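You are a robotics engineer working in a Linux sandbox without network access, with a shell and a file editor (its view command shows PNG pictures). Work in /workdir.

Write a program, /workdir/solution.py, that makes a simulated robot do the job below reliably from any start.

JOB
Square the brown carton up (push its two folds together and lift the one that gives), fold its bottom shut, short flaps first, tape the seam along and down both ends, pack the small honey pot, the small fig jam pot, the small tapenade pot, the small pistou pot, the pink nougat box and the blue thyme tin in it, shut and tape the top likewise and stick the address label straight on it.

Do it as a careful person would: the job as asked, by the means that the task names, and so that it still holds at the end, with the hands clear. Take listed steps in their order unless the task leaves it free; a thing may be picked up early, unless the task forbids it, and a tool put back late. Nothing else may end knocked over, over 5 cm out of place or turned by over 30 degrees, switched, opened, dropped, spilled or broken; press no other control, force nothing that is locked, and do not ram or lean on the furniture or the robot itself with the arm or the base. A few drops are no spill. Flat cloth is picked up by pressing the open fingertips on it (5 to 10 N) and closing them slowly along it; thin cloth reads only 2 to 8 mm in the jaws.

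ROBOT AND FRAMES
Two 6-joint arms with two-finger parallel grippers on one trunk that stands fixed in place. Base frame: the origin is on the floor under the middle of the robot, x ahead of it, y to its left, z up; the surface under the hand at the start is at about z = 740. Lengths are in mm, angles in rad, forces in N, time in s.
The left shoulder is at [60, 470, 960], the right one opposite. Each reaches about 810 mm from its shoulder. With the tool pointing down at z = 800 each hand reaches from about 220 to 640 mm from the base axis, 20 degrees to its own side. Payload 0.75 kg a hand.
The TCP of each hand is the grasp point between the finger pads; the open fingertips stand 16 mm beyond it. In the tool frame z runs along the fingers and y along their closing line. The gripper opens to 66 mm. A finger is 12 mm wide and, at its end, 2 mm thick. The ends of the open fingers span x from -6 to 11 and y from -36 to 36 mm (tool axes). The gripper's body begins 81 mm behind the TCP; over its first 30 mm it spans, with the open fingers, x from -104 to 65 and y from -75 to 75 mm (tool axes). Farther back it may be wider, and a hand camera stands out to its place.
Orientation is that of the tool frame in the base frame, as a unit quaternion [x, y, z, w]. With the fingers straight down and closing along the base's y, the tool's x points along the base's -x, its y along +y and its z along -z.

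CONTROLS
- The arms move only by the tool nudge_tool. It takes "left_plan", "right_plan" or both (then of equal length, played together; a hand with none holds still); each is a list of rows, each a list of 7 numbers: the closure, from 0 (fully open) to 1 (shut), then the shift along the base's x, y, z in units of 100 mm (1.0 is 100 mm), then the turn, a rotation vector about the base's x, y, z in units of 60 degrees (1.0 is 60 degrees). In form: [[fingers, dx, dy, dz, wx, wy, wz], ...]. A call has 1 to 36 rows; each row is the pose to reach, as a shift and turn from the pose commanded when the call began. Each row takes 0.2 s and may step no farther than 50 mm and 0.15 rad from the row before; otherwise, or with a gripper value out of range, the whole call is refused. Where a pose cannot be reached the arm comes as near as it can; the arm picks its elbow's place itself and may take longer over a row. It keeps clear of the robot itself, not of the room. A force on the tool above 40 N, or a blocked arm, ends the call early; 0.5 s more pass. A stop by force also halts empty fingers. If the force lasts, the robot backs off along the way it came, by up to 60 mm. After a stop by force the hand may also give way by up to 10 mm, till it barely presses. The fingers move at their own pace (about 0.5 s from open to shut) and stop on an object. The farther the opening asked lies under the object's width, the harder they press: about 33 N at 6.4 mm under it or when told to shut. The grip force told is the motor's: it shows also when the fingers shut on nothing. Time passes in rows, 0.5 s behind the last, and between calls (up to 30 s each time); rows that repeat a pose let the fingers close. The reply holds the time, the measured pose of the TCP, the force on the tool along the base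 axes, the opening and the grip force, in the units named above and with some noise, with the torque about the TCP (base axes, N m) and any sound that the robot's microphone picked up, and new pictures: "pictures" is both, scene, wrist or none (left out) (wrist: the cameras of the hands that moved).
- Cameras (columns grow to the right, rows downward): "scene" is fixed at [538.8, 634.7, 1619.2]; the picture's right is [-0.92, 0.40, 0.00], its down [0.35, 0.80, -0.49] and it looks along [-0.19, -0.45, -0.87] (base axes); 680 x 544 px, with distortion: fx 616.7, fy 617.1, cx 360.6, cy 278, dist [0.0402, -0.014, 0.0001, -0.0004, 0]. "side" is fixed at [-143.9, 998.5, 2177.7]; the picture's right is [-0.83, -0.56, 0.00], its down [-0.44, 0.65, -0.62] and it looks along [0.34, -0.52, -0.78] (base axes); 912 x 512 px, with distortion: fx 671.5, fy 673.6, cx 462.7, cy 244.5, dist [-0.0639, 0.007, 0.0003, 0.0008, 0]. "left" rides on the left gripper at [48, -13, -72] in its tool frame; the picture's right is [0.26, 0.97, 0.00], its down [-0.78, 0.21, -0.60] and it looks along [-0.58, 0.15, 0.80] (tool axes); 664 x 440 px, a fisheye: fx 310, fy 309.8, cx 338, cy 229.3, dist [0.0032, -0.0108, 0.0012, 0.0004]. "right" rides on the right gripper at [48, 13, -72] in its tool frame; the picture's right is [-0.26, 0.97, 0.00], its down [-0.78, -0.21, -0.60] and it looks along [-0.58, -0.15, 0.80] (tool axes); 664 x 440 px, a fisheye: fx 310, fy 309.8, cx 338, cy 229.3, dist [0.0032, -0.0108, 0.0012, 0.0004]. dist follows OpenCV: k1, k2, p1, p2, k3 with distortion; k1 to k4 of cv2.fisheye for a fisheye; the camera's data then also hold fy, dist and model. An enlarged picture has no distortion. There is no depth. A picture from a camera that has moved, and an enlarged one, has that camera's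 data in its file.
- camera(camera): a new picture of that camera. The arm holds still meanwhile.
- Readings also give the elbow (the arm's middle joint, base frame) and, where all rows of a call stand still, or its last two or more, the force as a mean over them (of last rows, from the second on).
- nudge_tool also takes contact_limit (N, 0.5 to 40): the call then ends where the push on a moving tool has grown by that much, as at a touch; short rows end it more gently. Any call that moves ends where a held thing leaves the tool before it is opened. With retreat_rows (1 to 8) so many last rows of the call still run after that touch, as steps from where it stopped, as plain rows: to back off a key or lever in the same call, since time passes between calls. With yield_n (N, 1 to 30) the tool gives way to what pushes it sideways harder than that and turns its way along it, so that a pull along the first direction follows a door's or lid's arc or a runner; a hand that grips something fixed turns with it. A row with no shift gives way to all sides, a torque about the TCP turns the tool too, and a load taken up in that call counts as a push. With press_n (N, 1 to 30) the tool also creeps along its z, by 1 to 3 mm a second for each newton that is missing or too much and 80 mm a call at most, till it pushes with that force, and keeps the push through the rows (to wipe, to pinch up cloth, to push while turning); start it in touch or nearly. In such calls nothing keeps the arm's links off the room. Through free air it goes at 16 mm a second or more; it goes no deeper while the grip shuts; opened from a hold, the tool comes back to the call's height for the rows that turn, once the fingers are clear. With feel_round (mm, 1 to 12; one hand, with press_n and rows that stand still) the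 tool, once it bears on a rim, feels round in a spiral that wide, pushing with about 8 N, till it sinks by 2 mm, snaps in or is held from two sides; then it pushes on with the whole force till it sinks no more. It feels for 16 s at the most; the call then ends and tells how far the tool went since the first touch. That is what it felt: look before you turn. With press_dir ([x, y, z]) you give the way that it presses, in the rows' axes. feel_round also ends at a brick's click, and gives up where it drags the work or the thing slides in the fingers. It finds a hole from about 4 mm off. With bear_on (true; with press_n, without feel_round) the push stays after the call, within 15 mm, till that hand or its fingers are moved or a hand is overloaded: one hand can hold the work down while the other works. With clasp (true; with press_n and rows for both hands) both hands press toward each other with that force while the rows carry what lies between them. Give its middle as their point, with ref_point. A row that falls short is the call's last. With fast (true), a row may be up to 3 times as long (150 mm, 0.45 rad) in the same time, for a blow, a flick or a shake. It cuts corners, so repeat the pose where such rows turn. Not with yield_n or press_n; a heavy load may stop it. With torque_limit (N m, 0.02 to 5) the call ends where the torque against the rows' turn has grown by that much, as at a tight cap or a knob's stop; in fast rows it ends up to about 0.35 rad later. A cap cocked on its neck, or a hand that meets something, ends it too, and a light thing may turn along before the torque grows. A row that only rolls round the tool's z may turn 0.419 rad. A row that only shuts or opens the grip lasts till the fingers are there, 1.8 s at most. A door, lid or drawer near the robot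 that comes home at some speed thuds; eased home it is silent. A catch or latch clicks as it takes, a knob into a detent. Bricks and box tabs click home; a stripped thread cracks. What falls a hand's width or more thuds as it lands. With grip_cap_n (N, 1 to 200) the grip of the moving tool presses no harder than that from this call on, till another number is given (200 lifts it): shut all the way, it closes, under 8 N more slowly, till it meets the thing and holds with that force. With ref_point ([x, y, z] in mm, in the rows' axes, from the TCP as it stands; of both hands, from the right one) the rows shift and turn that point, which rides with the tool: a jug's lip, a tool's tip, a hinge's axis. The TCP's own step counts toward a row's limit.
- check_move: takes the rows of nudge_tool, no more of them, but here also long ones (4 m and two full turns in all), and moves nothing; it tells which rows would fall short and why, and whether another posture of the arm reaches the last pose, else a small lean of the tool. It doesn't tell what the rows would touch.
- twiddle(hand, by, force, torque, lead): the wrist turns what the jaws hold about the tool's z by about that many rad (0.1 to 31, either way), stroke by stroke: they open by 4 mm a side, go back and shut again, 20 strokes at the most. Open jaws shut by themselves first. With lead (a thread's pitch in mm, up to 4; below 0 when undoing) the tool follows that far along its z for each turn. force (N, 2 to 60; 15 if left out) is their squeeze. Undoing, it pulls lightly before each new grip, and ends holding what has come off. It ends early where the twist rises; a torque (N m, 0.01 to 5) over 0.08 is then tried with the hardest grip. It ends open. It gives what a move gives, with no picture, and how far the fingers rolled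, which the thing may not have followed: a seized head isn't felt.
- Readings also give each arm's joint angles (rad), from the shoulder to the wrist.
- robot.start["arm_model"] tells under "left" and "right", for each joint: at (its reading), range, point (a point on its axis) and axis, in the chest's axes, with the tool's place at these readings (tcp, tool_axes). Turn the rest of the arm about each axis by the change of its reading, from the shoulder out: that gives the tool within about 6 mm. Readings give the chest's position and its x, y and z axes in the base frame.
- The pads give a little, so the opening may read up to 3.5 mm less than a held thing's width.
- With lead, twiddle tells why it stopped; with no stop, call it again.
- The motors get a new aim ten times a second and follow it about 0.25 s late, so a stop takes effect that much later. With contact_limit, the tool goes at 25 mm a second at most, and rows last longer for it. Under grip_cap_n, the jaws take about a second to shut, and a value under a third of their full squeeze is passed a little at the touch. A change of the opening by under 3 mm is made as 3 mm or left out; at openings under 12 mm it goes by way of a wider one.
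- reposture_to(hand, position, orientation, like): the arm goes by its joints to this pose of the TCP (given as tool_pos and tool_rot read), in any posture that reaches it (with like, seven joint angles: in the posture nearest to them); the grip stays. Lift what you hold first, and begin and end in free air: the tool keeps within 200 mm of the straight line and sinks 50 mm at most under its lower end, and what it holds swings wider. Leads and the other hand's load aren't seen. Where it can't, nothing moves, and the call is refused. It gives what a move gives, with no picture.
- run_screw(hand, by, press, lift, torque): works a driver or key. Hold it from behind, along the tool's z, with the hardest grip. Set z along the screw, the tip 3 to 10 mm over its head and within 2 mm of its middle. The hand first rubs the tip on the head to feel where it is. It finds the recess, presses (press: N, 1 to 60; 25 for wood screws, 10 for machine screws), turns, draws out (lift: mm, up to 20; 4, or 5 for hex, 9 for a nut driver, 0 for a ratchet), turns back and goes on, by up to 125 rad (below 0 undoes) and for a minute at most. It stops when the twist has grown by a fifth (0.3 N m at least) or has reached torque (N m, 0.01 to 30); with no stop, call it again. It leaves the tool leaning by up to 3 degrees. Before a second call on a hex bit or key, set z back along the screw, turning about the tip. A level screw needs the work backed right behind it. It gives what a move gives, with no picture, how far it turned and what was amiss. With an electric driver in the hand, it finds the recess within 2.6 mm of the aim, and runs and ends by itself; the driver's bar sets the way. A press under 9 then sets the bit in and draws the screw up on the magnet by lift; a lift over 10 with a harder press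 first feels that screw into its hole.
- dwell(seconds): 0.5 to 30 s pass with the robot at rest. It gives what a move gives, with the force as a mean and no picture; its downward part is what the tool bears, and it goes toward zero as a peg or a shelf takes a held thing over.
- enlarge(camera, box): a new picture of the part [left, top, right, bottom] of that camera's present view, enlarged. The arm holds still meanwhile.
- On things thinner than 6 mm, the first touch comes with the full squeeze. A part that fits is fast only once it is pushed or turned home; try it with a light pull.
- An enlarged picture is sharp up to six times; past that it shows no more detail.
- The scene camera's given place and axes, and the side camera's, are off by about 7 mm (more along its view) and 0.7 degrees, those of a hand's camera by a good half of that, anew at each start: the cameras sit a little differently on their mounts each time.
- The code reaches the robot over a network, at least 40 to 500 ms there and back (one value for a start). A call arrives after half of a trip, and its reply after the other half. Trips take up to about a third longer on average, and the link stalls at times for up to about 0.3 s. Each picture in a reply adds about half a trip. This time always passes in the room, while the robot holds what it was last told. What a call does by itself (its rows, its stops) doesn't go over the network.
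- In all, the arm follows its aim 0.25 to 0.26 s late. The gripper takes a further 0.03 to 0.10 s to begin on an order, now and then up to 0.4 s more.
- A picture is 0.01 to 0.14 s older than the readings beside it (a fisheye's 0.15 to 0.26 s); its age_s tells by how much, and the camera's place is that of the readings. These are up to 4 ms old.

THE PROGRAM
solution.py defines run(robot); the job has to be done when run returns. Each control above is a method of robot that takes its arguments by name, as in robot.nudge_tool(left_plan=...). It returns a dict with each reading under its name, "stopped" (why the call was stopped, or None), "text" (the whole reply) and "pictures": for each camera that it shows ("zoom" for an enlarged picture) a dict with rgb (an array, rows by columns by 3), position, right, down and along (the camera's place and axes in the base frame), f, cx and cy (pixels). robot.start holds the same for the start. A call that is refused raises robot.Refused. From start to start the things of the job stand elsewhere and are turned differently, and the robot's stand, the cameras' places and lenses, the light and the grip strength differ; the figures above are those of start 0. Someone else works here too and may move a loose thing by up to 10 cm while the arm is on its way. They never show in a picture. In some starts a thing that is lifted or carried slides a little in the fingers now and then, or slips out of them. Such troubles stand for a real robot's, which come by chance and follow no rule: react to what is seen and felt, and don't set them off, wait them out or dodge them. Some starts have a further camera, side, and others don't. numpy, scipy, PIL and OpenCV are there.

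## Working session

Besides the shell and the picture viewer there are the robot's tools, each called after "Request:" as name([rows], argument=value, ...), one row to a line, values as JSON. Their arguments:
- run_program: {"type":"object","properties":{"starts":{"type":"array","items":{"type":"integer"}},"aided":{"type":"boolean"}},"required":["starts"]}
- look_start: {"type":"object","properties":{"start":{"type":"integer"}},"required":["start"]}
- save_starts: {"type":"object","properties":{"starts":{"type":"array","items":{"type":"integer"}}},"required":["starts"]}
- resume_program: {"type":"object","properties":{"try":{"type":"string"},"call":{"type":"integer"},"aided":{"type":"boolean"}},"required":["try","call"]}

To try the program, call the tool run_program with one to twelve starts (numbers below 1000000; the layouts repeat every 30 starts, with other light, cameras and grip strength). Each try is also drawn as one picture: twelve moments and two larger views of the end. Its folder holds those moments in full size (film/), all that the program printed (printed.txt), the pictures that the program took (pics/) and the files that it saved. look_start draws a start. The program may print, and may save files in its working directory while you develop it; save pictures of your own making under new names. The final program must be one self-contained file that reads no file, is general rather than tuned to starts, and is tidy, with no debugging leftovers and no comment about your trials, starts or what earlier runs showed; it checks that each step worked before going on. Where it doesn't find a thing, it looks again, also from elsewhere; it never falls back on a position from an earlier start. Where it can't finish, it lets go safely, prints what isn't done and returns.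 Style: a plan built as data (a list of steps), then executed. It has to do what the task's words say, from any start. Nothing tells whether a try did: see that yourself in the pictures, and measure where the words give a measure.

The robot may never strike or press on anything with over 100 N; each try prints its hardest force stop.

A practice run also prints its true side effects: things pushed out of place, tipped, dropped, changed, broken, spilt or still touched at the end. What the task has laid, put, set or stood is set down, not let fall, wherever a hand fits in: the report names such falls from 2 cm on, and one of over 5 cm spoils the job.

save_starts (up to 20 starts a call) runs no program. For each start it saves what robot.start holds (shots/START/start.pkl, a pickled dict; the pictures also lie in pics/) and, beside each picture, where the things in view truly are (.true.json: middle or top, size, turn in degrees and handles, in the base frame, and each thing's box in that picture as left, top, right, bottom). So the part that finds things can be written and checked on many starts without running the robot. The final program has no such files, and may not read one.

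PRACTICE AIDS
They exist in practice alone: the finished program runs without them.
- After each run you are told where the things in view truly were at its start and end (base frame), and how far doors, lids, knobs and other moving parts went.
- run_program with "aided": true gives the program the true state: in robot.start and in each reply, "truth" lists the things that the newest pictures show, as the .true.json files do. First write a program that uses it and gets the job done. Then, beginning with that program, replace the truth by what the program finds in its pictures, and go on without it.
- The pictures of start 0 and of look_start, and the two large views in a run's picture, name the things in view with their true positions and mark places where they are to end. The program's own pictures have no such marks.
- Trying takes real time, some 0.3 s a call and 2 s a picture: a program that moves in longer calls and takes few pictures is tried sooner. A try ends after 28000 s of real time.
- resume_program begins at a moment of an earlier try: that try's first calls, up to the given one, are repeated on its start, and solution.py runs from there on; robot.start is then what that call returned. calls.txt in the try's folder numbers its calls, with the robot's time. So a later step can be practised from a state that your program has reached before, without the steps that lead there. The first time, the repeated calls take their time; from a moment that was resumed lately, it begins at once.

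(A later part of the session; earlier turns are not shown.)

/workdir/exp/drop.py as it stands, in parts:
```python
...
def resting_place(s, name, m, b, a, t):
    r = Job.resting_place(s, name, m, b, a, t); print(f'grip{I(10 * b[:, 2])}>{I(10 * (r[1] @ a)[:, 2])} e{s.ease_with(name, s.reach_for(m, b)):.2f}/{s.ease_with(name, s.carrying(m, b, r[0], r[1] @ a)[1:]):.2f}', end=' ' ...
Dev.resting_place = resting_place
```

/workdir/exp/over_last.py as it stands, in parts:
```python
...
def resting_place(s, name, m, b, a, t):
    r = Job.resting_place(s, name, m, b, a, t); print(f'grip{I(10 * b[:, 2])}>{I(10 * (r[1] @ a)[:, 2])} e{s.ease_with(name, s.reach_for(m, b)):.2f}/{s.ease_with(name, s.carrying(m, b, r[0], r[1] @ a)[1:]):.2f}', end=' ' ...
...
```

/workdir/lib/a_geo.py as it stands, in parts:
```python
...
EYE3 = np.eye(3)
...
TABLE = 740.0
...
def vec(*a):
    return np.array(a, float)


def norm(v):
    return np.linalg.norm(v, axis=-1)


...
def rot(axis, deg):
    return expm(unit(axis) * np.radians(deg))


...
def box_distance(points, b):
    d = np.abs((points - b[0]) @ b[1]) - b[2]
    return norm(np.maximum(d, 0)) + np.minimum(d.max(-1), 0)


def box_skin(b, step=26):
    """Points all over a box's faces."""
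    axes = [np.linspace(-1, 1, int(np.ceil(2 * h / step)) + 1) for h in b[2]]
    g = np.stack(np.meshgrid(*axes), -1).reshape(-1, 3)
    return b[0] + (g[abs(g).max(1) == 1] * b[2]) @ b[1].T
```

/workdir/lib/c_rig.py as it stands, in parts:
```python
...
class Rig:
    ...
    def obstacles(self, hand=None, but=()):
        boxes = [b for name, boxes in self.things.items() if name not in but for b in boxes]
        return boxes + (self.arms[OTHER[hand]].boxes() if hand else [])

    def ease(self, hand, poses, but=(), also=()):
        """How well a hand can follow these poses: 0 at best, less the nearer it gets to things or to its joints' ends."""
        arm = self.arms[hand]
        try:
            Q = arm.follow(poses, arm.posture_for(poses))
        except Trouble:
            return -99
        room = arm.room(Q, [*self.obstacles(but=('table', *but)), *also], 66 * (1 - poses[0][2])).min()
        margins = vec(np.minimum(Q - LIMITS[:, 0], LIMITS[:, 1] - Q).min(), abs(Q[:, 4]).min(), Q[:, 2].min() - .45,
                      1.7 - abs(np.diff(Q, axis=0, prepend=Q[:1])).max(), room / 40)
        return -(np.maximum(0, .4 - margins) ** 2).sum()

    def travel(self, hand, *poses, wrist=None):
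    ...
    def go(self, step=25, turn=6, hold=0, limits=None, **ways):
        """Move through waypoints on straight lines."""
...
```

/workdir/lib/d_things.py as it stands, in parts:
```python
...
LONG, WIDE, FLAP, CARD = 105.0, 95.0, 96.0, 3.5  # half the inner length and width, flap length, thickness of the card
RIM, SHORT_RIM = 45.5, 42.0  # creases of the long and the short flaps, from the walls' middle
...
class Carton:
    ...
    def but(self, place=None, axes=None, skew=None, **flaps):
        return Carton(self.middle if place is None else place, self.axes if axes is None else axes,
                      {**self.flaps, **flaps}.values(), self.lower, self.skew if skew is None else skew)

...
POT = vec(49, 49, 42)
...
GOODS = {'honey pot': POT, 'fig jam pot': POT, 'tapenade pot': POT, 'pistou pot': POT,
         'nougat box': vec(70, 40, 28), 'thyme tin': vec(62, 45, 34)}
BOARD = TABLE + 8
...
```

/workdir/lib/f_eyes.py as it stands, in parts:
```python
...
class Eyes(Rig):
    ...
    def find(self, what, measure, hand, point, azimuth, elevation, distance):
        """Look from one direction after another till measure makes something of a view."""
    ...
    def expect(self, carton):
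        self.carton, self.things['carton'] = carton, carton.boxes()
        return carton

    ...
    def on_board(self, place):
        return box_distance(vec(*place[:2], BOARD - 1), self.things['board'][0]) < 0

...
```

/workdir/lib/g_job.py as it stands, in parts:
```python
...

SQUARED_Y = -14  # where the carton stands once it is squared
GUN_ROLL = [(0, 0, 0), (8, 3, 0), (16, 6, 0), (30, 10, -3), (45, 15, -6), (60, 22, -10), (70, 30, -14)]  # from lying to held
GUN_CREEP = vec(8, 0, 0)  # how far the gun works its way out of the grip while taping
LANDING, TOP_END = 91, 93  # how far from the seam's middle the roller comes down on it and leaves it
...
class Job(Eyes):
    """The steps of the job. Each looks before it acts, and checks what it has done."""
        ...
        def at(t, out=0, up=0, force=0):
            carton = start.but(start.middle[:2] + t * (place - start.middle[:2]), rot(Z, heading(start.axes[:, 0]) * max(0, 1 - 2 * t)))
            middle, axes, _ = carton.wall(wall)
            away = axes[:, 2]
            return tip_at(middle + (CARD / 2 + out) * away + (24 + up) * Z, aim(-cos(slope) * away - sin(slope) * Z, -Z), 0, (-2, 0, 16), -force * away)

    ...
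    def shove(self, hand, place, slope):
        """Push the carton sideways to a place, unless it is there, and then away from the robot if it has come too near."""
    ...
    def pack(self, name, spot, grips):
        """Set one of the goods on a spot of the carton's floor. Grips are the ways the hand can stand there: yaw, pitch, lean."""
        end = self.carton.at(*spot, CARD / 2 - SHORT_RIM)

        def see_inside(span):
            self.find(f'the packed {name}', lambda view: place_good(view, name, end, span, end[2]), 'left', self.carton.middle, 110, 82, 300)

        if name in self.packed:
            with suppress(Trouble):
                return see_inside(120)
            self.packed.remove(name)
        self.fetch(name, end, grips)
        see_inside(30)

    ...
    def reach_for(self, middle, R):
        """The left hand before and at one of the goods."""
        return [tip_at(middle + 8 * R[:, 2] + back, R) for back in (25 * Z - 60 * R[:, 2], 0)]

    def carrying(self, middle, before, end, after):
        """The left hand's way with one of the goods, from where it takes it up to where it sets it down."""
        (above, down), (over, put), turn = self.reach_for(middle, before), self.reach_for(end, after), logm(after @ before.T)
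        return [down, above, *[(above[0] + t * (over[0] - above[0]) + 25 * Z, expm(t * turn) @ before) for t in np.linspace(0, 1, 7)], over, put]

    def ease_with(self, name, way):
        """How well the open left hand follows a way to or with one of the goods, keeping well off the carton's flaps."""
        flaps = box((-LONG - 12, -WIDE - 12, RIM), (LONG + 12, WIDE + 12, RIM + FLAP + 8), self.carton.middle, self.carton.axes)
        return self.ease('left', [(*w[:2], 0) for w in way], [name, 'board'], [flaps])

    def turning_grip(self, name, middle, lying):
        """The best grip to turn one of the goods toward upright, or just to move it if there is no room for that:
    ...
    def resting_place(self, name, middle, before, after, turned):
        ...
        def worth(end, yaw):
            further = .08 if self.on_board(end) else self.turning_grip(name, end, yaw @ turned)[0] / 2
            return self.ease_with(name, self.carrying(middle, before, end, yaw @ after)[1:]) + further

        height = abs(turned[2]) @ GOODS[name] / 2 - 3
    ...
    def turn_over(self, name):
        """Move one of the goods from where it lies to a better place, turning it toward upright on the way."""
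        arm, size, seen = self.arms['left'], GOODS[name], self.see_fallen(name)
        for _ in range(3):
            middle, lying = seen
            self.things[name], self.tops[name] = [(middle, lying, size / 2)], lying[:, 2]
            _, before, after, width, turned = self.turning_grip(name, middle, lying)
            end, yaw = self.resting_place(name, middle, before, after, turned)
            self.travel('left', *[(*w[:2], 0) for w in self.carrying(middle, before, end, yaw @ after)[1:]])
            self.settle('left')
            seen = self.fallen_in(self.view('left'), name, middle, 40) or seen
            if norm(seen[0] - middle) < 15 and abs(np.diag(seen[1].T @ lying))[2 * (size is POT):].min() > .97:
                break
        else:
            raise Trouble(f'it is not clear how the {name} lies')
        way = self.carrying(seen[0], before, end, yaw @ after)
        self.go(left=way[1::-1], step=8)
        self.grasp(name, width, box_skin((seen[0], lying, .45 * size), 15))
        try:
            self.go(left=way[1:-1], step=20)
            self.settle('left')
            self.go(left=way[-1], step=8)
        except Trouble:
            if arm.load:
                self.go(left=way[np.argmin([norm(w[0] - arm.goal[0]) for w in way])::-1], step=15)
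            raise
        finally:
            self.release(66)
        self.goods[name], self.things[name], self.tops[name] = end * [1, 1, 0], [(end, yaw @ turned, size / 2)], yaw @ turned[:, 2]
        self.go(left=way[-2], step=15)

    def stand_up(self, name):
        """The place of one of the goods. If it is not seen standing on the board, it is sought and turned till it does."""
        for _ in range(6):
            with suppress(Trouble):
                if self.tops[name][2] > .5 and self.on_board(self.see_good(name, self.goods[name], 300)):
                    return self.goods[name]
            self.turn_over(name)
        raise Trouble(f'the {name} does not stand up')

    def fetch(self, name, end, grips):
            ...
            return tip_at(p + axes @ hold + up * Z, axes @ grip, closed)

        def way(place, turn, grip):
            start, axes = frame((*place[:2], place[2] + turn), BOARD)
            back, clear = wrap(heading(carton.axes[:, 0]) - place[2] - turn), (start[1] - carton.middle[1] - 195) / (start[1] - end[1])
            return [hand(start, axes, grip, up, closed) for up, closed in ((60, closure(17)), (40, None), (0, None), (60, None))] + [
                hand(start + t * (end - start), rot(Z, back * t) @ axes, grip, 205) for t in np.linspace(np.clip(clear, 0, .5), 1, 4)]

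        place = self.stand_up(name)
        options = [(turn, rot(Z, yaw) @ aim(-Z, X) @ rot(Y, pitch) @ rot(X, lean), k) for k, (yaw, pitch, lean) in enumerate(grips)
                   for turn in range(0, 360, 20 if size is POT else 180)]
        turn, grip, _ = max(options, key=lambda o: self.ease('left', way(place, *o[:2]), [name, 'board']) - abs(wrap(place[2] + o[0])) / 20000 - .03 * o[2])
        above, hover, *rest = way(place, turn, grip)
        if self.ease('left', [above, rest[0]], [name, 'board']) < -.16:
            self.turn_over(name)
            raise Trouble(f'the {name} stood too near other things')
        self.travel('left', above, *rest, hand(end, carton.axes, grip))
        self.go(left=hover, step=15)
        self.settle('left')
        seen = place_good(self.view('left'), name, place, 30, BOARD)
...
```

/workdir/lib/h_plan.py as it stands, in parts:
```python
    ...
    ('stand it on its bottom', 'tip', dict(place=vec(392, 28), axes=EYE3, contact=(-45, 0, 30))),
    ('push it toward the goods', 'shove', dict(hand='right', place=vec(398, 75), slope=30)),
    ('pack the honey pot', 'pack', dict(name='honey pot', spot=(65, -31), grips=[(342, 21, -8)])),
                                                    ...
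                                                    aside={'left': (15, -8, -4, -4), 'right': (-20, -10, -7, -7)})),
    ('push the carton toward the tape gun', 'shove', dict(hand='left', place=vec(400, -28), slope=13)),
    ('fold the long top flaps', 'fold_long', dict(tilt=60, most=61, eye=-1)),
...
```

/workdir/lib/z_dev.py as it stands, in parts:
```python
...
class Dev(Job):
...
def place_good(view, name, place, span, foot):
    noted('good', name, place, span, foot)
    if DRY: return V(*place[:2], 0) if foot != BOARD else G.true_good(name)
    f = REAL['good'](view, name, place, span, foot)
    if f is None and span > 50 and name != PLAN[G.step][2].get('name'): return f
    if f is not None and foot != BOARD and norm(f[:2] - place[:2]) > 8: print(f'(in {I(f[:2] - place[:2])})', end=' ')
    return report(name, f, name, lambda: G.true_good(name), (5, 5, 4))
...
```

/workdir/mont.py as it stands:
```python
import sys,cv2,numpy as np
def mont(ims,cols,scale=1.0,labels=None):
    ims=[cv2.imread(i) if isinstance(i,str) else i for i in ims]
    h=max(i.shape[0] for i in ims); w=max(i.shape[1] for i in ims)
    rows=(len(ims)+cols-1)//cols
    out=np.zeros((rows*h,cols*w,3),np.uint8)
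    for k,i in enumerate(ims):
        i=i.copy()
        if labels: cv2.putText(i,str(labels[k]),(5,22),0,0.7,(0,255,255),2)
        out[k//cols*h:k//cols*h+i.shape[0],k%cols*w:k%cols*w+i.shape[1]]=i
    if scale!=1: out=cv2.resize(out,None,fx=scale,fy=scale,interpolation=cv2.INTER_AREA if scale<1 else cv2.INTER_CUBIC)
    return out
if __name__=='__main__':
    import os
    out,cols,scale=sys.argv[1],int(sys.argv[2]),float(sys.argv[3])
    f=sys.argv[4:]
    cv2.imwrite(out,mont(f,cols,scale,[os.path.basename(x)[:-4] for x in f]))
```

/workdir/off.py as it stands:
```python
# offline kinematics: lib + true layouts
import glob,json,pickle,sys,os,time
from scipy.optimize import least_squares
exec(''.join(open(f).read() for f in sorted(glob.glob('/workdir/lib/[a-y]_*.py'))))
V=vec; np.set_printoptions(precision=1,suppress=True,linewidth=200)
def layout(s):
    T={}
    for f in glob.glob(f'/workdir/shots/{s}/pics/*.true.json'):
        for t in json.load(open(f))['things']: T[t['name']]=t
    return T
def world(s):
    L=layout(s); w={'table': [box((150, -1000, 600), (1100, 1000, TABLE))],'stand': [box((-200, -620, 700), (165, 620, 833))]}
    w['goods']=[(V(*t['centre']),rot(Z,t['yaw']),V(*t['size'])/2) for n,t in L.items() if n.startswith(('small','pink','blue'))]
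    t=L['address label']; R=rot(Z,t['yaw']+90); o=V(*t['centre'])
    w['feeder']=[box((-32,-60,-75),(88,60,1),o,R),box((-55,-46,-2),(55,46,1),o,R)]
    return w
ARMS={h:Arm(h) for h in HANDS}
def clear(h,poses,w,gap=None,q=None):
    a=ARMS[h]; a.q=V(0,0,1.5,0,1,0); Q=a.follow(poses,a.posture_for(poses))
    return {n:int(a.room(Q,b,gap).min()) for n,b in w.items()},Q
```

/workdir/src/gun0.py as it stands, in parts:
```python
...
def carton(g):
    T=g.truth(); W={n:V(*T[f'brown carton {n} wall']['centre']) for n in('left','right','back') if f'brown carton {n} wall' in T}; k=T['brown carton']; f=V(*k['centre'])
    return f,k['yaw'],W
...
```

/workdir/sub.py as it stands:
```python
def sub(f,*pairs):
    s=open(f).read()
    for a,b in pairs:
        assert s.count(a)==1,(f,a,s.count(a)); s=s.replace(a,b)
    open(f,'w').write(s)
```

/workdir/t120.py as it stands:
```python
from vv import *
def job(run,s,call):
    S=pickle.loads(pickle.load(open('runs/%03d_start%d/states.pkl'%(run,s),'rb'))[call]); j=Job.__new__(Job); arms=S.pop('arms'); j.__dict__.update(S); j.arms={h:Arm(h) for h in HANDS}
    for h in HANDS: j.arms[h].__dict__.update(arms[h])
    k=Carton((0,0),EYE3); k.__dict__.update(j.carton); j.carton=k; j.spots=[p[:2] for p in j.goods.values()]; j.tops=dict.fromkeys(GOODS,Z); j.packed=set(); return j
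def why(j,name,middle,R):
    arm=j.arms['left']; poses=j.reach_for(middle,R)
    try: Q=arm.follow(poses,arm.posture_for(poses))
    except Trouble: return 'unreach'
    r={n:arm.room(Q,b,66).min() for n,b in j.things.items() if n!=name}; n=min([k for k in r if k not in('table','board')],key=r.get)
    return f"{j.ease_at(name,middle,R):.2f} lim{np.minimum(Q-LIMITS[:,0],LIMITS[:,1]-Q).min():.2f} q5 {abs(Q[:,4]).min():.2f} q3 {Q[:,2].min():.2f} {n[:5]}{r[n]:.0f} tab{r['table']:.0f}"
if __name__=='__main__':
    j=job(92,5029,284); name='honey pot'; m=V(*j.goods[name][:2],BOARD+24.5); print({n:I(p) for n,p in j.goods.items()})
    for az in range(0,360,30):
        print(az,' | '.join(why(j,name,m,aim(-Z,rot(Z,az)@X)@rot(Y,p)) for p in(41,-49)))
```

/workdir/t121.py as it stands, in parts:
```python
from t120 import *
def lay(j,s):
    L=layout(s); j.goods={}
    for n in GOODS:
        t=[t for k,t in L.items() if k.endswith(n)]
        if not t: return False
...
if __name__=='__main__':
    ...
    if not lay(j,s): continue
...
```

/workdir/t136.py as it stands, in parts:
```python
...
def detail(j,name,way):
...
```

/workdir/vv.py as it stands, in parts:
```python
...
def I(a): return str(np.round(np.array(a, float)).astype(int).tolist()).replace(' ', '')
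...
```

```bash
cd /workdir; grep -n "def " lib/e_view.py lib/e_sight.py
```

```text
lib/e_view.py:5:def card_edges(carton):
lib/e_view.py:16:def placed(boxes, pieces, edges):
lib/e_view.py:24:def outline(view, boxes, pieces, edges):
lib/e_view.py:36:def card_colour(view, boxes):
lib/e_view.py:43:    def like(rgb):
lib/e_view.py:50:def fit_carton(view, carton, like, reaches):
lib/e_view.py:56:    def make(x):
lib/e_view.py:59:    def measure(x, reach):
lib/e_view.py:71:def flap_angle(view, carton, like, name):
lib/e_view.py:76:    def fit(angle):
lib/e_view.py:86:def match_carton(view, carton):
lib/e_view.py:100:def place_carton(view, expected, guesses):
lib/e_view.py:112:def match_edges(view, edges, like, place, span, width):
lib/e_view.py:114:    def measure(x, reach):
lib/e_view.py:124:def fit_edges(*args):
lib/e_view.py:129:def place_flat(view, place):
lib/e_view.py:133:def contour(eye, corners):
lib/e_view.py:147:def red(rgb):
lib/e_view.py:156:def place_gun(view, place, span):
lib/e_view.py:158:    def edges(place):
lib/e_view.py:167:def colours(rgb):
lib/e_view.py:172:def label_fits(view, place, level, span, half, ground, contrast, pixel, step):
lib/e_view.py:198:def find_labels(view, place, level, span, half, ground, contrast, count):
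lib/e_view.py:214:def own_colour(name, rgb):
lib/e_view.py:223:def burnt(rgb):
lib/e_view.py:227:def paper(rgb):
lib/e_view.py:232:def place_body(view, name, place, span, foot, attitudes, white):
lib/e_view.py:238:    def like(rgb):
lib/e_view.py:241:    def fit(attitude, turn):
lib/e_view.py:242:        def edges(x):
lib/e_view.py:256:def place_burnt(view, name, place, span, foot):
lib/e_view.py:265:def place_good(view, name, place, span, foot):
lib/e_view.py:272:    def top(u, v):
lib/e_view.py:275:    def end_step(origin, axes):
lib/e_view.py:281:    def judge(score, found):
lib/e_view.py:301:def place_fallen(view, name, place, span, foot, lid):
lib/e_view.py:322:def place_label(view, place, span, level=LABEL_TOP):
lib/e_view.py:328:    def steps(turn, shifts, width):
lib/e_view.py:343:def roller_aside(view, carton, x, z, expected):
lib/e_view.py:353:def top_aside(view, carton):
lib/e_view.py:362:def is_taped(view, carton, part):
lib/e_sight.py:5:def cast(origin, rays, boxes):
lib/e_sight.py:16:def sample(image, uv):
lib/e_sight.py:25:    def __init__(self, arm, other, picture):
lib/e_sight.py:39:    def covered(self, boxes, others=()):
lib/e_sight.py:44:    def hide(self, points):
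lib/e_sight.py:47:    def pose(self, errors=None):
lib/e_sight.py:52:    def stretch(self, angle):
lib/e_sight.py:55:    def project(self, points, camera=None):
lib/e_sight.py:62:    def rays(self, uv):
lib/e_sight.py:69:    def across(self, points, along, out):
lib/e_sight.py:75:    def trace(self, uv, step, like, reach):
lib/e_sight.py:93:    def __init__(self, view, edges, like, reach):
lib/e_sight.py:101:    def misfit(self, points, camera=None):
lib/e_sight.py:105:def ramp(x, low, high):
lib/e_sight.py:109:def tints(rgb):
lib/e_sight.py:115:def brown(rgb):
lib/e_sight.py:120:def hsv(rgb):
lib/e_sight.py:126:def dark(rgb):
lib/e_sight.py:130:def polygon(corners, step=10):
lib/e_sight.py:140:def rectangle(x, y, z, step):
lib/e_sight.py:144:def moved(edges, place):
lib/e_sight.py:151:def refine(x, spread, measure, reaches, centre=None):
lib/e_sight.py:166:def places(place, span, steps):
lib/e_sight.py:172:def search(view, edges, like, place, span, width):
```

```bash
cd /workdir; export OMP_NUM_THREADS=1; cat > /tmp/e.py <<'EOF'
import sys; sys.path.insert(0,'/workdir')
from sub import sub
sub('lib/c_rig.py',("        return -(np.maximum(0, .4 - margins) ** 2).sum()\n","        return -(np.maximum(0, .4 - margins) ** 2).sum() - (margins[0] < .06)\n"))
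sub('lib/g_job.py',
("SQUARED_Y = -14  # where the carton stands once it is squared\n","SQUARED_Y = -14  # where the carton stands once it is squared\nBY_GOODS, BY_GUN = vec(398, 75), vec(400, -28)  # where it is packed, and where its top is taped\n"),
("""        \"\"\"Set one of the goods on a spot of the carton's floor. Grips are the ways the hand can stand there: yaw, pitch, lean.\"\"\"
        end = self.carton.at(*spot, CARD / 2 - SHORT_RIM)

        def see_inside(span):
            self.find(f'the packed {name}', lambda view: place_good(view, name, end, span, end[2]), 'left', self.carton.middle, 110, 82, 300)
""","""        \"\"\"Set one of the goods on a spot of the carton's floor. Grips are the ways the hand can stand there: yaw, pitch, lean.\"\"\"
        def end():
            return self.carton.at(*spot, CARD / 2 - SHORT_RIM)

        def see_inside(span):
            self.find(f'the packed {name}', lambda view: place_good(view, name, end(), span, end()[2]), 'left', self.carton.middle, 110, 82, 300)
"""),
("""        self.fetch(name, end, grips)
""","""        self.stand_up(name)
        self.shove('right', BY_GOODS, 30)
        self.fetch(name, end(), grips)
"""),
("        place = self.stand_up(name)\n","        place = self.goods[name]\n"),
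("""        \"\"\"The place of one of the goods. If it is not seen standing on the board, it is sought and turned till it does.\"\"\"""",
 """        \"\"\"Find one of the goods. If it is not seen standing on the board, it is sought and turned till it does.\"\"\""""),
("                    return self.goods[name]\n","                    return\n"),
("        return [down, above, *[(above[0]","        return [above, down, above, *[(above[0]"),
("""            return self.ease_with(name, self.carrying(middle, before, end, yaw @ after)[1:]) + further
""","""            way = self.carrying(middle, before, end, yaw @ after)
            return self.ease_with(name, way) + self.ease_with(name, way[-5:]) / 2 + further
"""),
("""            _, before, after, width, turned = self.turning_grip(name, middle, lying)
""","""            worth, before, after, width, turned = self.turning_grip(name, middle, lying)
            if worth < -.08 and 0 < middle[1] - self.carton.middle[1] < WIDE + 120:
                self.shove('left', BY_GUN, 55)
                _, before, after, width, turned = self.turning_grip(name, middle, lying)
"""),
("self.carrying(middle, before, end, yaw @ after)[1:]])\n","self.carrying(middle, before, end, yaw @ after)])\n"),
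("        self.go(left=way[1::-1], step=8)\n","        self.go(left=way[:2], step=8)\n"),
("            self.go(left=way[1:-1], step=20)\n","            self.go(left=way[2:-1], step=20)\n"),
("                self.go(left=way[np.argmin([norm(w[0] - arm.goal[0]) for w in way])::-1], step=15)\n",
 "                self.go(left=way[1 + np.argmin([norm(w[0] - arm.goal[0]) for w in way[1:]]):0:-1], step=15)\n"),
)
s=open('lib/h_plan.py').read().replace('place=vec(398, 75)','place=BY_GOODS').replace('place=vec(400, -28)','place=BY_GUN'); open('lib/h_plan.py','w').write(s)
EOF
python3 /tmp/e.py; diff -r old/lib116 lib | grep -c '^[<>]'; cat mk3.sh; cat dry3.py | head -40; cat lib/z_dev.py | head -80
```

```text
42
#!/bin/bash
# mk3.sh LAST [run call start] : dev build into solution.py (extra overrides from exp/over.py)
cd /workdir; cat lib/[a-y]_*.py lib/z_dev.py > solution.py
python3 - "$1" "$2" "$3" "$4" >> solution.py <<'P'
import sys,pickle,glob
print('DRY=False; LAST=%s'%sys.argv[1])
if not sys.argv[2]: print('STATE=None')
else:
    d=glob.glob('runs/%03d_start%s'%(int(sys.argv[2]),sys.argv[4]))[0]
    print('STATE=pickle.loads(%r)'%pickle.load(open(d+'/states.pkl','rb'))[int(sys.argv[3])])
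P
[ -f exp/over.py ] && cat exp/over.py >> solution.py
true
# dry run of solution.py on a kinematic mock: dry3.py starts... ; summary of near misses
import os,sys,pickle,io,contextlib,glob,json,time
from multiprocessing import Pool
src=open('/workdir/solution.py').read(); os.makedirs('/tmp/dry',exist_ok=True); os.chdir('/tmp/dry')
def one(SN):
    s0=pickle.load(open(f'/workdir/shots/{SN%30}/start.pkl','rb')); LAY={t['name']:t for f in glob.glob(f'/workdir/shots/{SN%30}/pics/*.true.json') for t in json.load(open(f))['things']}
    G={'SN':SN}; exec(compile(src,'/workdir/solution.py','exec'),G); G['DRY']=True; globals().update({k:v for k,v in G.items() if not k.startswith('__')})
    class Mock:
        Refused=ValueError
        def __init__(m):
            m.start=dict(s0); S=STATE or {}; m.start['truth']=list((S.get('known') or LAY).values()); m.t=0; m.a={h:Arm(h) for h in HANDS}
            if S: m.c={h:S['arms'][h]['command'] for h in HANDS}; near={h:S['arms'][h]['q'] for h in HANDS}
            else: m.c={h:(V(*s0[h+'_tool_pos']),Rotation.from_quat(s0[h+'_tool_rot']).as_matrix()) for h in HANDS}; near={h:V(0,0,0,0,1,0) for h in HANDS}
            m.q={h:m.a[h].read_joints(*m.c[h],near[h]) for h in HANDS}; m.g={h:66 for h in HANDS}; m.start.update(m.r()); m.dev=None
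        def r(m,**k):
            o={'stopped':None,'text':'','clock':m.t,'truth':m.start['truth'],'pictures':{**s0['pictures'],'zoom':s0['pictures']['scene']}}
            d=getattr(m,'dev',None)
            for h in HANDS:
                q=2*m.q[h]-(d.arms[h].lead(m.q[h],d.arms[h].push) if d else m.a[h].lead(m.q[h])); p,R=m.a[h].read_pose(q); gap=m.g[h]
                if d and gap<1:
                    _,me,ar=PLAN[d.step]
                    if me=='pack': gap=GOODS[ar['name']][1]-2
                    if me in ("swing","fold_long","spread"): gap=2.3
                    if h=='right' and me in('take_gun','tape','put_gun'): gap=22
                o.update({h+'_tool_pos':p,h+'_tool_rot':Rotation.from_matrix(R).as_quat(),h+'_joint angles':np.insert(q,2,0),h+'_ft_force':[0,0,0],h+'_ft_torque':[0,0,0],h+'_finger_gap':gap,h+'_grasp_force':28})
            return o
        def nudge_tool(m,**k):
            m.dev=sys._getframe(1).f_locals['self']
            for h in HANDS:
                if h+'_plan' in k:
                    p,R=m.c[h]
                    for w in k[h+'_plan']:
                        c=(p+100*V(*w[1:4]),expm(np.radians(60)*V(*w[4:]))@R)
                        if norm(c[0]-m.c[h][0])>50 or norm(logm(c[1]@m.c[h][1].T))>.15: print('DRY REFUSED row too long',h,c[0])
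                        m.c[h]=c; m.q[h]=m.a[h].read_joints(*m.c[h],m.q[h]); m.g[h]=66*(1-w[0])
            m.t+=.9+.2*len(k.get('left_plan') or k['right_plan']); return m.r()
        def reposture_to(m,hand,position,orientation,like):
            m.dev=sys._getframe(1).f_locals['self']
            m.c[hand]=(V(*position),Rotation.from_quat(orientation).as_matrix()); m.q[hand]=m.a[hand].read_joints(*m.c[hand],np.delete(like,2)); m.t+=2.5; return m.r()
        def __getattr__(m,n):

import pickle, time, traceback
from scipy.optimize import least_squares
np.set_printoptions(precision=1, suppress=True, linewidth=200)
V = vec
def I(a): return str(np.round(np.array(a, float)).astype(int).tolist()).replace(' ', '')
class Dev(Job):
    class Blank: camera = (X, EYE3); free = np.ones((9, 9), np.float32); project = lambda s, p: 0 * p[:, :2] + 3
    def __init__(s, robot):
        s.n = 0; s.log = {}; s.metas = {}; s.top = False; s.gauge = np.zeros(3); s.step = 0; s.known = {}; s.tag = ''; s.trace = []
        Job.__init__(s, robot); s.note({})
        if STATE:
            arms = STATE.pop('arms'); s.__dict__.update(STATE)
            for h in HANDS: s.arms[h].__dict__.update(arms[h])
            s.note({}); s.packed = set(s.packed); s.spots = s.spots or [p[:2] for p in s.goods.values()]
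    def note(s, r):
        Job.note(s, r); T = s.last.get('truth') or []
        s.now = {t['name']: t for t in (T['things'] if isinstance(T, dict) else T)}; s.known.update(s.now)
    def call(s, name, **k):
        r = Job.call(s, name, **k); s.n += 1
        extra = [l for l in r['text'].split('\n') if l and not l.startswith(('stops so far', 'stopped in', 'clock', 'left_', 'right_', 'chest', 'left joints', 'right joints'))]
        s.trace.append(dict(n=s.n, step=s.step, name=name, t=s.last['clock'], extra=extra, truth=s.now, goal={h: a.goal for h, a in s.arms.items()}, lag={h: s.lag(h) for h in HANDS}, pose={h: a.pose() for h, a in s.arms.items()}, gap={h: a.gap for h, a in s.arms.items()}, force={h: s.last[h + '_ft_force'] for h in HANDS}, torque={h: s.last[h + '_ft_torque'] for h in HANDS}, rlag=s.lag('right', -GUN_HOLD @ GUN_GRIP), grasp={h: s.last[h + '_grasp_force'] for h in HANDS}))
        if r['stopped']: print(f'#{s.n} STOPPED', end=' ')
        return r
    def go(s, *a, **k):
        Job.go(s, *a, **k); s.trace[-1].update(lag={h: s.lag(h) for h in HANDS}, rlag=s.lag('right', -GUN_HOLD @ GUN_GRIP))
    def lag(s, *a): return np.zeros(3) if DRY else Job.lag(s, *a)
    def save(s):
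        s.log[s.n] = pickle.dumps({**{k: v for k, v in s.__dict__.items() if k not in ('robot', 'guesses', 'last', 'log', 'metas', 'trace', 'arms', 'carton', 'now')}, 'carton': s.carton and s.carton.__dict__, 'arms': {h: a.__dict__ for h, a in s.arms.items()}})
        if not DRY: pickle.dump(s.log, open('states.pkl', 'wb')); pickle.dump(s.metas, open('metas.pkl', 'wb')); pickle.dump(s.trace, open('trace.pkl', 'wb'))
    def view(s, hand):
        s.call('dwell', seconds=.5); pic = s.call('camera', camera=hand)['pictures'][hand]
        s.metas[s.n] = dict(h=hand, tag=s.tag, step=s.step, pic={k: v for k, v in pic.items() if k != 'rgb'}, truth=s.now, gauge=s.gauge, top=s.top, flat=s.flat, gun=s.gun, label=s.label, goods=dict(s.goods),
                            carton=s.carton and dict(s.carton.__dict__), **{k: {h: getattr(a, k) for h, a in s.arms.items()} for k in ('q', 'gap', 'errors', 'cargo', 'grip')})
        return Dev.Blank() if DRY else View(s.arms[hand], s.arms[OTHER[hand]], pic)
    def rows(s, ways, step, turn, start='goal'):
        r = Job.rows(s, ways, step, turn, start)
        if start == 'goal': s.watch(r)
        return r
    def watch(s, rows):
        if not DRY: return
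        Qs = {h: s.arms[h].follow(rows[h], s.arms[h].q) for h in rows}
        for h, Q in Qs.items():
            a = s.arms[h]; gap = 66 * (1 - rows[h][-1][2]) if not len(a.cargo) else 30; w = {}
            if ((Q < LIMITS[:, 0] + .03) | (Q > LIMITS[:, 1] - .03)).any() or abs(Q[:, 4]).min() < .25 or Q[:, 2].min() < .72 or abs(np.diff(Q, axis=0, prepend=a.q[None])).max() > .5: NEAR.append((s.step, h[0], 'LIMIT', int(np.degrees(min(np.minimum(Q - LIMITS[:, 0], LIMITS[:, 1] - Q).min(), abs(Q[:, 4]).min() - .25, Q[:, 2].min() - .72))), s.n, I(np.degrees(Q[[0, -1]]))))
            for name, bs in s.things.items():
                if name not in SKIP and name != PLAN[s.step][2].get('name') and (name, PLAN[s.step][1]) != ('gun', 'take_gun') and (name, PLAN[s.step][1]) != ('gun', 'stow_gun'):
                    d = a.room(Q, bs, gap).min()
                    if d < 8: NEAR.append((s.step, h[0], name, round(d), s.n, ''))
            o = OTHER[h]; d = min(a.room(Q[k:k + 1], s.arms[o].boxes(Qs[o][k] if o in Qs else None), gap).min() for k in range(0, len(Q), 2))
            if d < 12 and PLAN[s.step][1] != 'tape': NEAR.append((s.step, h[0], 'arm', round(d), s.n, ''))
    # ---- truth in the calibrated frame
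    def point(s, p): return rot(Z, s.gauge[2]) @ V(*p) + V(*s.gauge[:2], 0)
    def place(s, name, turn=0, off=(0, 0, 0)):
        t = s.known[name]; a = t['yaw'] + turn + s.gauge[2]; return V(*(s.point(t['centre']) + rot(Z, a) @ off)[:2], a)
    def true_carton(s, k):
        ends = ('top', 'bottom') if s.top else ('bottom', 'top'); W = dict(left='front', right='back', far='right' if s.top else 'left', near='left' if s.top else 'right'); T = s.now
        def make(x): return k.but(k.middle[:2] + x[:2], rot(Z, x[2]) @ k.axes, x[3])
        def res(x):
            c = make(x); r = [x / 1000]
            for n, w in W.items():
                t = T.get('brown carton' + (f' {w} wall' if w != 'front' else ''))
                if t: r.append(c.wall(n)[0] - s.point(t['centre']))
                for e, end in zip((1, -1), ends):
                    t = T.get(f'brown carton {w} {end} flap')
                    if t: r.append(c.flap(n, 0, e)[0] - s.point(t['pivot']))
            return np.concatenate(r)
        o = least_squares(res, np.zeros(4)); c = make(o.x)
        return c.but(**{n: T[f'brown carton {w} {ends[0]} flap']['now'] for n, w in W.items() if f'brown carton {w} {ends[0]} flap' in T}), o.x, abs(o.fun).max(), len(o.fun) // 3 - 1
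    def calibrate(s):
        if DRY:
            s.things['unknown'] = []; s.flat = s.place('brown carton', 90); s.things['carton'] = flat_boxes(s.flat); return
        s.tag = 'cal'; Job.calibrate(s)
        if not s.known: return
        t = s.place('brown carton', 90); s.gauge[2] = s.flat[2] - t[2]; s.gauge[:2] = s.flat[:2] - s.point(V(*t[:2], 0))[:2]
    def look(s, hand, *a):
        s.tag = 'look'; return Job.look(s, hand, *a)
    def other_end(s): Job.other_end(s); s.top = True
    def true_good(s, n):
        name = [m for m in s.known if n in m][0]; t = s.known[name]; p = s.place(name, 90 * (t['size'][0] < t['size'][1])); p[2] *= GOODS[n] is not POT; return p
```

```bash
cd /workdir; export OMP_NUM_THREADS=1; head -12 vv.py; cat > t137.py <<'EOF'
# plan-only: how many moves from a random fall till upright on the board (with shove)
from t121 import *
from t136 import detail
j=job(92,5029,284); rng=np.random.default_rng(int(sys.argv[2])); K0=j.carton
for s in range(int(sys.argv[1]),30,2):
    j.expect(K0)
    if not lay(j,s): continue
    k=rng.integers(6); name=list(GOODS)[k]; size=GOODS[name]
    for n in list(GOODS)[:k]: j.things.pop(n)
    while True:
        p=V(rng.uniform(300,520),rng.uniform(190,270),0); foot=BOARD if j.on_board(p) else TABLE
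        att=[EYE3,rot(Y,90),rot(Y,180),rot(X,90)][rng.integers(3 if size is POT else 4)]; lying=rot(Z,rng.uniform(0,360))@att; m=p+(foot+abs(lying[2])@size/2)*Z
        if min(box_distance(box_skin((m,lying,.45*size),10),b).min() for b in j.obstacles(but=('table','board',name)))>1: break
    print(s,name[:3],I(m),I(10*lying[:,2]),end=' '); t0=time.time()
    for n in range(6):
        wo,b,a,w,t=j.turning_grip(name,m,lying)
        if wo<-.08 and 0<m[1]-j.carton.middle[1]<WIDE+120:
            j.expect(K0.but(BY_GUN)); print('SHOVE(%.2f)'%wo,end=' '); wo,b,a,w,t=j.turning_grip(name,m,lying)
        end,yaw=j.resting_place(name,m,b,a,t); e=j.ease_with(name,j.carrying(m,b,end,yaw@a))
        print(f'| {j.ease_with(name,j.reach_for(m,b)):.2f}/{e:.2f} z{t[2,2]:.0f}',end=' ')
        if e<-.15: print('<'+detail(j,name,j.carrying(m,b,end,yaw@a))+'>',end=' ')
        m,lying=end+3*Z,yaw@t
        if t[2,2]>.5 and j.on_board(m): break
    else: print('FAIL',end=' ')
    print('%.0fs'%(time.time()-t0))
EOF
(timeout 560 python3 t137.py 0 1 > /tmp/a0.txt 2>&1 &  timeout 560 python3 t137.py 1 2 > /tmp/a1.txt 2>&1; wait); cat /tmp/a0.txt /tmp/a1.txt
```

```text
from off import *
from mont import mont
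def load_views(run,s):
    L=pickle.load(open('runs/%03d_start%d/views.pkl'%(run,s),'rb')); A={h:Arm(h) for h in HANDS}; out=[]
    for d in L:
        for h in HANDS:
            A[h].q=d['q'][h]; A[h].gap=d['gap'][h]; A[h].grip=1-min(d['gap'][h],66)/66
            if 'errors' in d: A[h].errors=d['errors'][h].copy(); A[h].cargo=d['cargo'][h]
        pic={**d['pic'],'rgb':cv2.imdecode(d['pic']['rgb'],1)}; v=View(A[d['h']],A[OTHER[d['h']]],pic); v.raw=pic['rgb']; v.tag=d['tag']; v.truth=d['truth']; v.d=d; out.append(v)
    return out,A
def bgr(v,mask=True):
    im=v.raw[...,::-1].copy()
{'table': 1, 'stand': 2, 'shoulders': 2, 'card': 1, 'carton': 12, 'feeder': 2, 'nougat box': 1, 'thyme tin': 1, 'board': 1, 'gun': 4} [398,78,787]
0 tap [509,202,764] [9,-3,0] | -0.01/-0.01 z0 | -0.00/-0.00 z1 20s
2 fig [393,256,761] [0,0,10] | -0.00/-0.00 z1 16s
4 pis [306,250,764] [-10,-2,0] | -0.02/-0.02 z0 | -0.00/-0.00 z1 16s
6 nou [473,214,775] [-10,3,0] | -0.00/-0.00 z0 | -0.00/-0.00 z1 11s
8 thy [389,206,757] [0,0,10] | -0.00/-0.00 z1 6s
10 hon [362,229,761] [0,0,-10] | -0.00/-0.01 z-0 | -0.01/-0.03 z1 23s
12 nou [459,233,760] [10,2,0] | -0.00/-0.00 z-0 | -0.00/-0.00 z1 14s
14 nou [513,231,754] [0,0,10] | -0.05/-0.05 z1 6s
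16 tap [471,239,764] [9,-5,0] SHOVE(-0.08) | -0.00/-0.00 z0 | -0.00/-0.00 z1 21s
18 tap [416,227,761] [0,0,10] | -0.00/-0.00 z1 16s
20 tap [488,237,764] [-1,10,0] SHOVE(-0.16) | -0.00/-0.00 z0 | -0.00/-0.00 z1 22s
22 tap [412,231,761] [0,0,-10] | -0.00/-0.01 z-0 | -0.02/-0.02 z1 18s
24 hon [480,245,761] [0,0,10] | -0.00/-0.01 z1 17s
26 thy [488,259,762] [2,10,0] | -0.03/-0.08 z0 | -0.00/-0.00 z1 13s
28 thy [484,213,757] [0,0,-10] | -0.00/-0.00 z0 | -0.00/-0.00 z1 12s
{'table': 1, 'stand': 2, 'shoulders': 2, 'card': 1, 'carton': 12, 'feeder': 2, 'nougat box': 1, 'thyme tin': 1, 'board': 1, 'gun': 4} [398,78,787]
1 thy [366,255,771] [8,5,0] | -0.00/-0.00 z1 4s
3 tap [460,205,764] [9,3,0] | -0.00/-0.00 z0 | -0.00/-0.00 z0 | -0.00/-0.00 z1 31s
5 pis [445,235,761] [0,0,10] | -0.00/-0.00 z1 11s
7 nou [447,224,775] [-7,-7,0] | -0.00/-0.00 z0 | -0.00/-0.00 z1 13s
9 thy [450,221,762] [9,-4,0] | -0.00/-0.00 z0 | -0.00/-0.00 z1 19s
11 fig [412,261,764] [2,-10,0] | -0.00/-0.00 z0 | -0.00/-0.00 z1 26s
13 thy [503,228,771] [-3,-9,0] | -0.00/-0.00 z0 | -0.00/-0.00 z1 15s
15 nou [450,258,754] [0,0,-10] | -0.03/-0.04 z0 | -0.00/-0.00 z0 | -0.00/-0.00 z1 21s
17 pis [414,237,764] [-9,4,0] SHOVE(-0.13) | -0.00/-0.00 z0 | -0.00/-0.00 z1 22s
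19 thy [496,239,757] [0,0,10] SHOVE(-0.15) | -0.00/-0.00 z1 4s
21 nou [452,217,760] [10,-2,0] | -0.00/-0.00 z-0 | -0.00/-0.00 z1 13s
23 pis [498,257,761] [0,0,-10] | -0.00/-0.03 z0 | -0.00/-0.00 z1 23s
25 nou [430,251,760] [6,8,0] SHOVE(-0.37) | -0.21/-0.21 z0 <lim0.43 q5 0.75 q3 1.21 thyme-3 flaps25> | -0.00/-0.00 z-0 | -0.00/-0.00 z1 16s
27 tap [399,229,761] [0,0,-10] | -0.00/-0.00 z-0 | -0.01/-0.01 z1 28s
29 pis [506,250,764] [-9,-5,0] | -0.00/-0.00 z0 | -0.00/-0.00 z1 19s
```

```bash
cd /workdir; export OMP_NUM_THREADS=1; cat exp/over.py | head -20; sed -n 80,158p lib/z_dev.py | cut -c1-260 | grep -n -A32 "^def run"; ./mk3.sh 21 118 357 10033
```

```text
_mv=Job.move
def move(s,name,ends,**a):
    q0={h:s.arms[h].q for h in ends}; c0={h:s.arms[h].command for h in ends}; n=len(s.trace)
    try: return _mv(s,name,ends,**a)
    except Trouble as t:
        if 'held thing' not in str(t) and len(s.trace)>n:
            s.trace[n]['args']=a; s.trace[n]['c0']=c0; s.trace[n]['q0']=q0
            print('\n!!',s.n,[e[:260] for e in s.trace[n]['extra']],{h:(I(np.degrees(q0[h])),I(np.degrees(s.arms[h].q)),I(s.arms[h].pose()[0]),I(ends[h][0])) for h in ends})
        raise
Dev.move=move
68:def run(robot):
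69-    global G
70-    G = g = Dev(robot)
71-    if isinstance(g.carton, dict): k = Carton((0, 0), EYE3); k.__dict__.update(g.carton); g.carton = k
72-    if STATE and 'holding' not in STATE: g.holding = PLAN[g.step][1] in ('take_gun', 'tape')
73-    try:
74-        for g.step in range(g.step, min(LAST + 1, len(PLAN))):
75-            g.save(); print(f'{g.step}#{g.n}', end=' ')
76-            if not g.attempt(*PLAN[g.step]):
77-                print('\nDRY TROUBLE' if DRY else 'GAVE UP', g.step, g.n); g.give_up(); g.n += .5; return
78-        g.step += 1; print(f'[end] #{g.n} {g.last["clock"]:.0f}s')
79-    finally: g.save()
```

Request:
resume_program(try="118_start10033", call=357, aided=true)

```text
start 10033: the program ran to its end; ended at 854 s after 45 calls; force stops 0; side effects: none; picture: runs/120_start10033/film.png
truly, at the start (base frame, mm): brown carton middle [440.0, 125.0, 742.0], turned -90.0 degrees; small honey pot middle [346.0, 492.0, 769.0], turned -14.0 degrees; brown carton inside top [400.0, 125.0, 838.0], turned -90.0 degrees; small fig jam pot middle [432.0, 471.0, 769.0], turned -14.0 degrees; small tapenade pot middle [326.0, 413.0, 769.0], turned -14.0 degrees; small pistou pot middle [412.0, 391.0, 769.0], turned -14.0 degrees; pink nougat box middle [307.0, 333.0, 762.0], turned -14.0 degrees; blue thyme tin middle [392.0, 312.0, 765.0], turned -14.0 degrees; address label middle [492.0, -265.0, 815.0], turned -90.0 degrees; brown carton back bottom flap middle [346.0, -65.0, 752.0], turned to 0.0 degrees (shut 90.0, open 0.0); brown carton right bottom flap middle [350.0, -75.0, 745.0], turned to -0.0 degrees (shut 90.0, open 0.0); brown carton left bottom flap middle [350.0, 135.0, 749.0], turned to 0.0 degrees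 (shut 90.0, open 0.0); brown carton front bottom flap middle [346.0, 125.0, 742.0], turned to 0.0 degrees (shut 90.0, open 0.0); preserves board middle [369.0, 402.0, 744.0], turned -14.0 degrees; brown carton back wall middle [440.0, -65.0, 752.0], turned to 178.0 degrees (shut 90.0, open 0.0); brown carton right wall middle [440.0, -75.0, 745.0], turned to 2.0 degrees (shut 90.0, open 0.0)
truly, at the end (base frame, mm): brown carton middle [399.0, 173.0, 787.0], turned 0.0 degrees; small honey pot middle [470.0, 42.0, 768.0], turned -136.0 degrees; brown carton inside top [399.0, 77.0, 748.0], turned 0.0 degrees; small fig jam pot middle [469.0, 107.0, 768.0], turned -53.0 degrees; small tapenade pot middle [410.0, 37.0, 768.0], turned -8.0 degrees; small pistou pot middle [420.0, 117.0, 768.0], turned -32.0 degrees; pink nougat box middle [335.0, 46.0, 761.0], turned -90.0 degrees; blue thyme tin middle [341.0, 109.0, 764.0], turned -92.0 degrees; address label middle [492.0, -265.0, 815.0], turned -90.0 degrees; brown carton front top flap middle [399.0, 172.0, 881.0], turned to 1.2 degrees (shut 90.0, open 0.0); brown carton right top flap middle [507.0, 77.0, 877.0], turned to 1.0 degrees (shut 90.0, open 0.0); brown carton left top flap middle [294.0, 76.0, 877.0], turned to 0.0 degrees (shut 90.0, open 0.0); brown carton back top flap middle [404.0, -20.0, 881.0], turned to 0.1 degrees (shut 90.0, open 0.0); brown carton right wall middle [508.0, 76.0, 787.0], turned to 88.3 degrees (shut 90.0, open 0.0); brown carton left wall middle [294.0, 76.0, 787.0], turned to 88.3 degrees (shut 90.0, open 0.0); brown carton back wall middle [404.0, -20.0, 787.0], turned to 91.7 degrees (shut 90.0, open 0.0)
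truly, parts that move: brown carton back bottom flap turns from 90 (shut) to 0 (open) degrees: 0 at the start, -0.1 to 90.3 on the way, 90 at the end; brown carton right bottom flap turns from 90 (shut) to 0 (open) degrees: -0 at the start, -0 to 124.6 on the way, 89.8 at the end; brown carton left bottom flap turns from 90 (shut) to 0 (open) degrees: 0 at the start, 0 to 124.5 on the way, 89.8 at the end; brown carton front bottom flap turns from 90 (shut) to 0 (open) degrees: 0 at the start, -2.1 to 90.3 on the way, 90 at the end; brown carton back wall turns from 90 (shut) to 0 (open) degrees: 178 at the start, 45 to 178 on the way, 91.7 at the end; brown carton right wall turns from 90 (shut) to 0 (open) degrees: 2 at the start, 2 to 135 on the way, 88.3 at the end; brown carton back top flap turns from 90 (shut) to 0 (open) degrees: 0 at the start, -0.2 to 0.1 on the way, 0.1 at the end; brown carton left wall turns from 90 (shut) to 0 (open) degrees: 2 at the start, 2 to 135 on the way, 88.3 at the end
19#357 (nougat box unseen #378) 20#381 21#402 [end] #402 854s
```

```bash
cd /workdir; export OMP_NUM_THREADS=1; cp exp/over.py exp/stops.py; cat >> exp/drop.py <<'EOF'
def shove(s, hand, place, slope):
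    n = s.n; Job.shove(s, hand, place, slope)
    if s.n > n: print(f'SHOVE {hand}{I(s.carton.middle[:2])}', end=' ')
Dev.shove = shove
EOF
sed -i 's/s.carrying(m, b, r\[0\], r\[1\] @ a)\[1:\])/s.carrying(m, b, r[0], r[1] @ a))/' exp/drop.py
(echo SEED=21; cat exp/drop.py exp/stops.py) > exp/over.py; ./mk3.sh 21 118 277 10033; python3 -c "
import numpy as np
for s in range(21,30): print(s,np.random.default_rng(s).integers(11,16,6))"
```

```text
21 [12 14 12 14 13 14]
22 [14 12 14 11 15 11]
23 [11 14 13 14 12 11]
24 [12 12 14 13 14 13]
25 [13 11 15 11 12 12]
26 [15 13 13 12 12 11]
27 [11 14 12 12 15 11]
28 [14 15 12 15 15 14]
29 [15 11 13 13 12 13]
```

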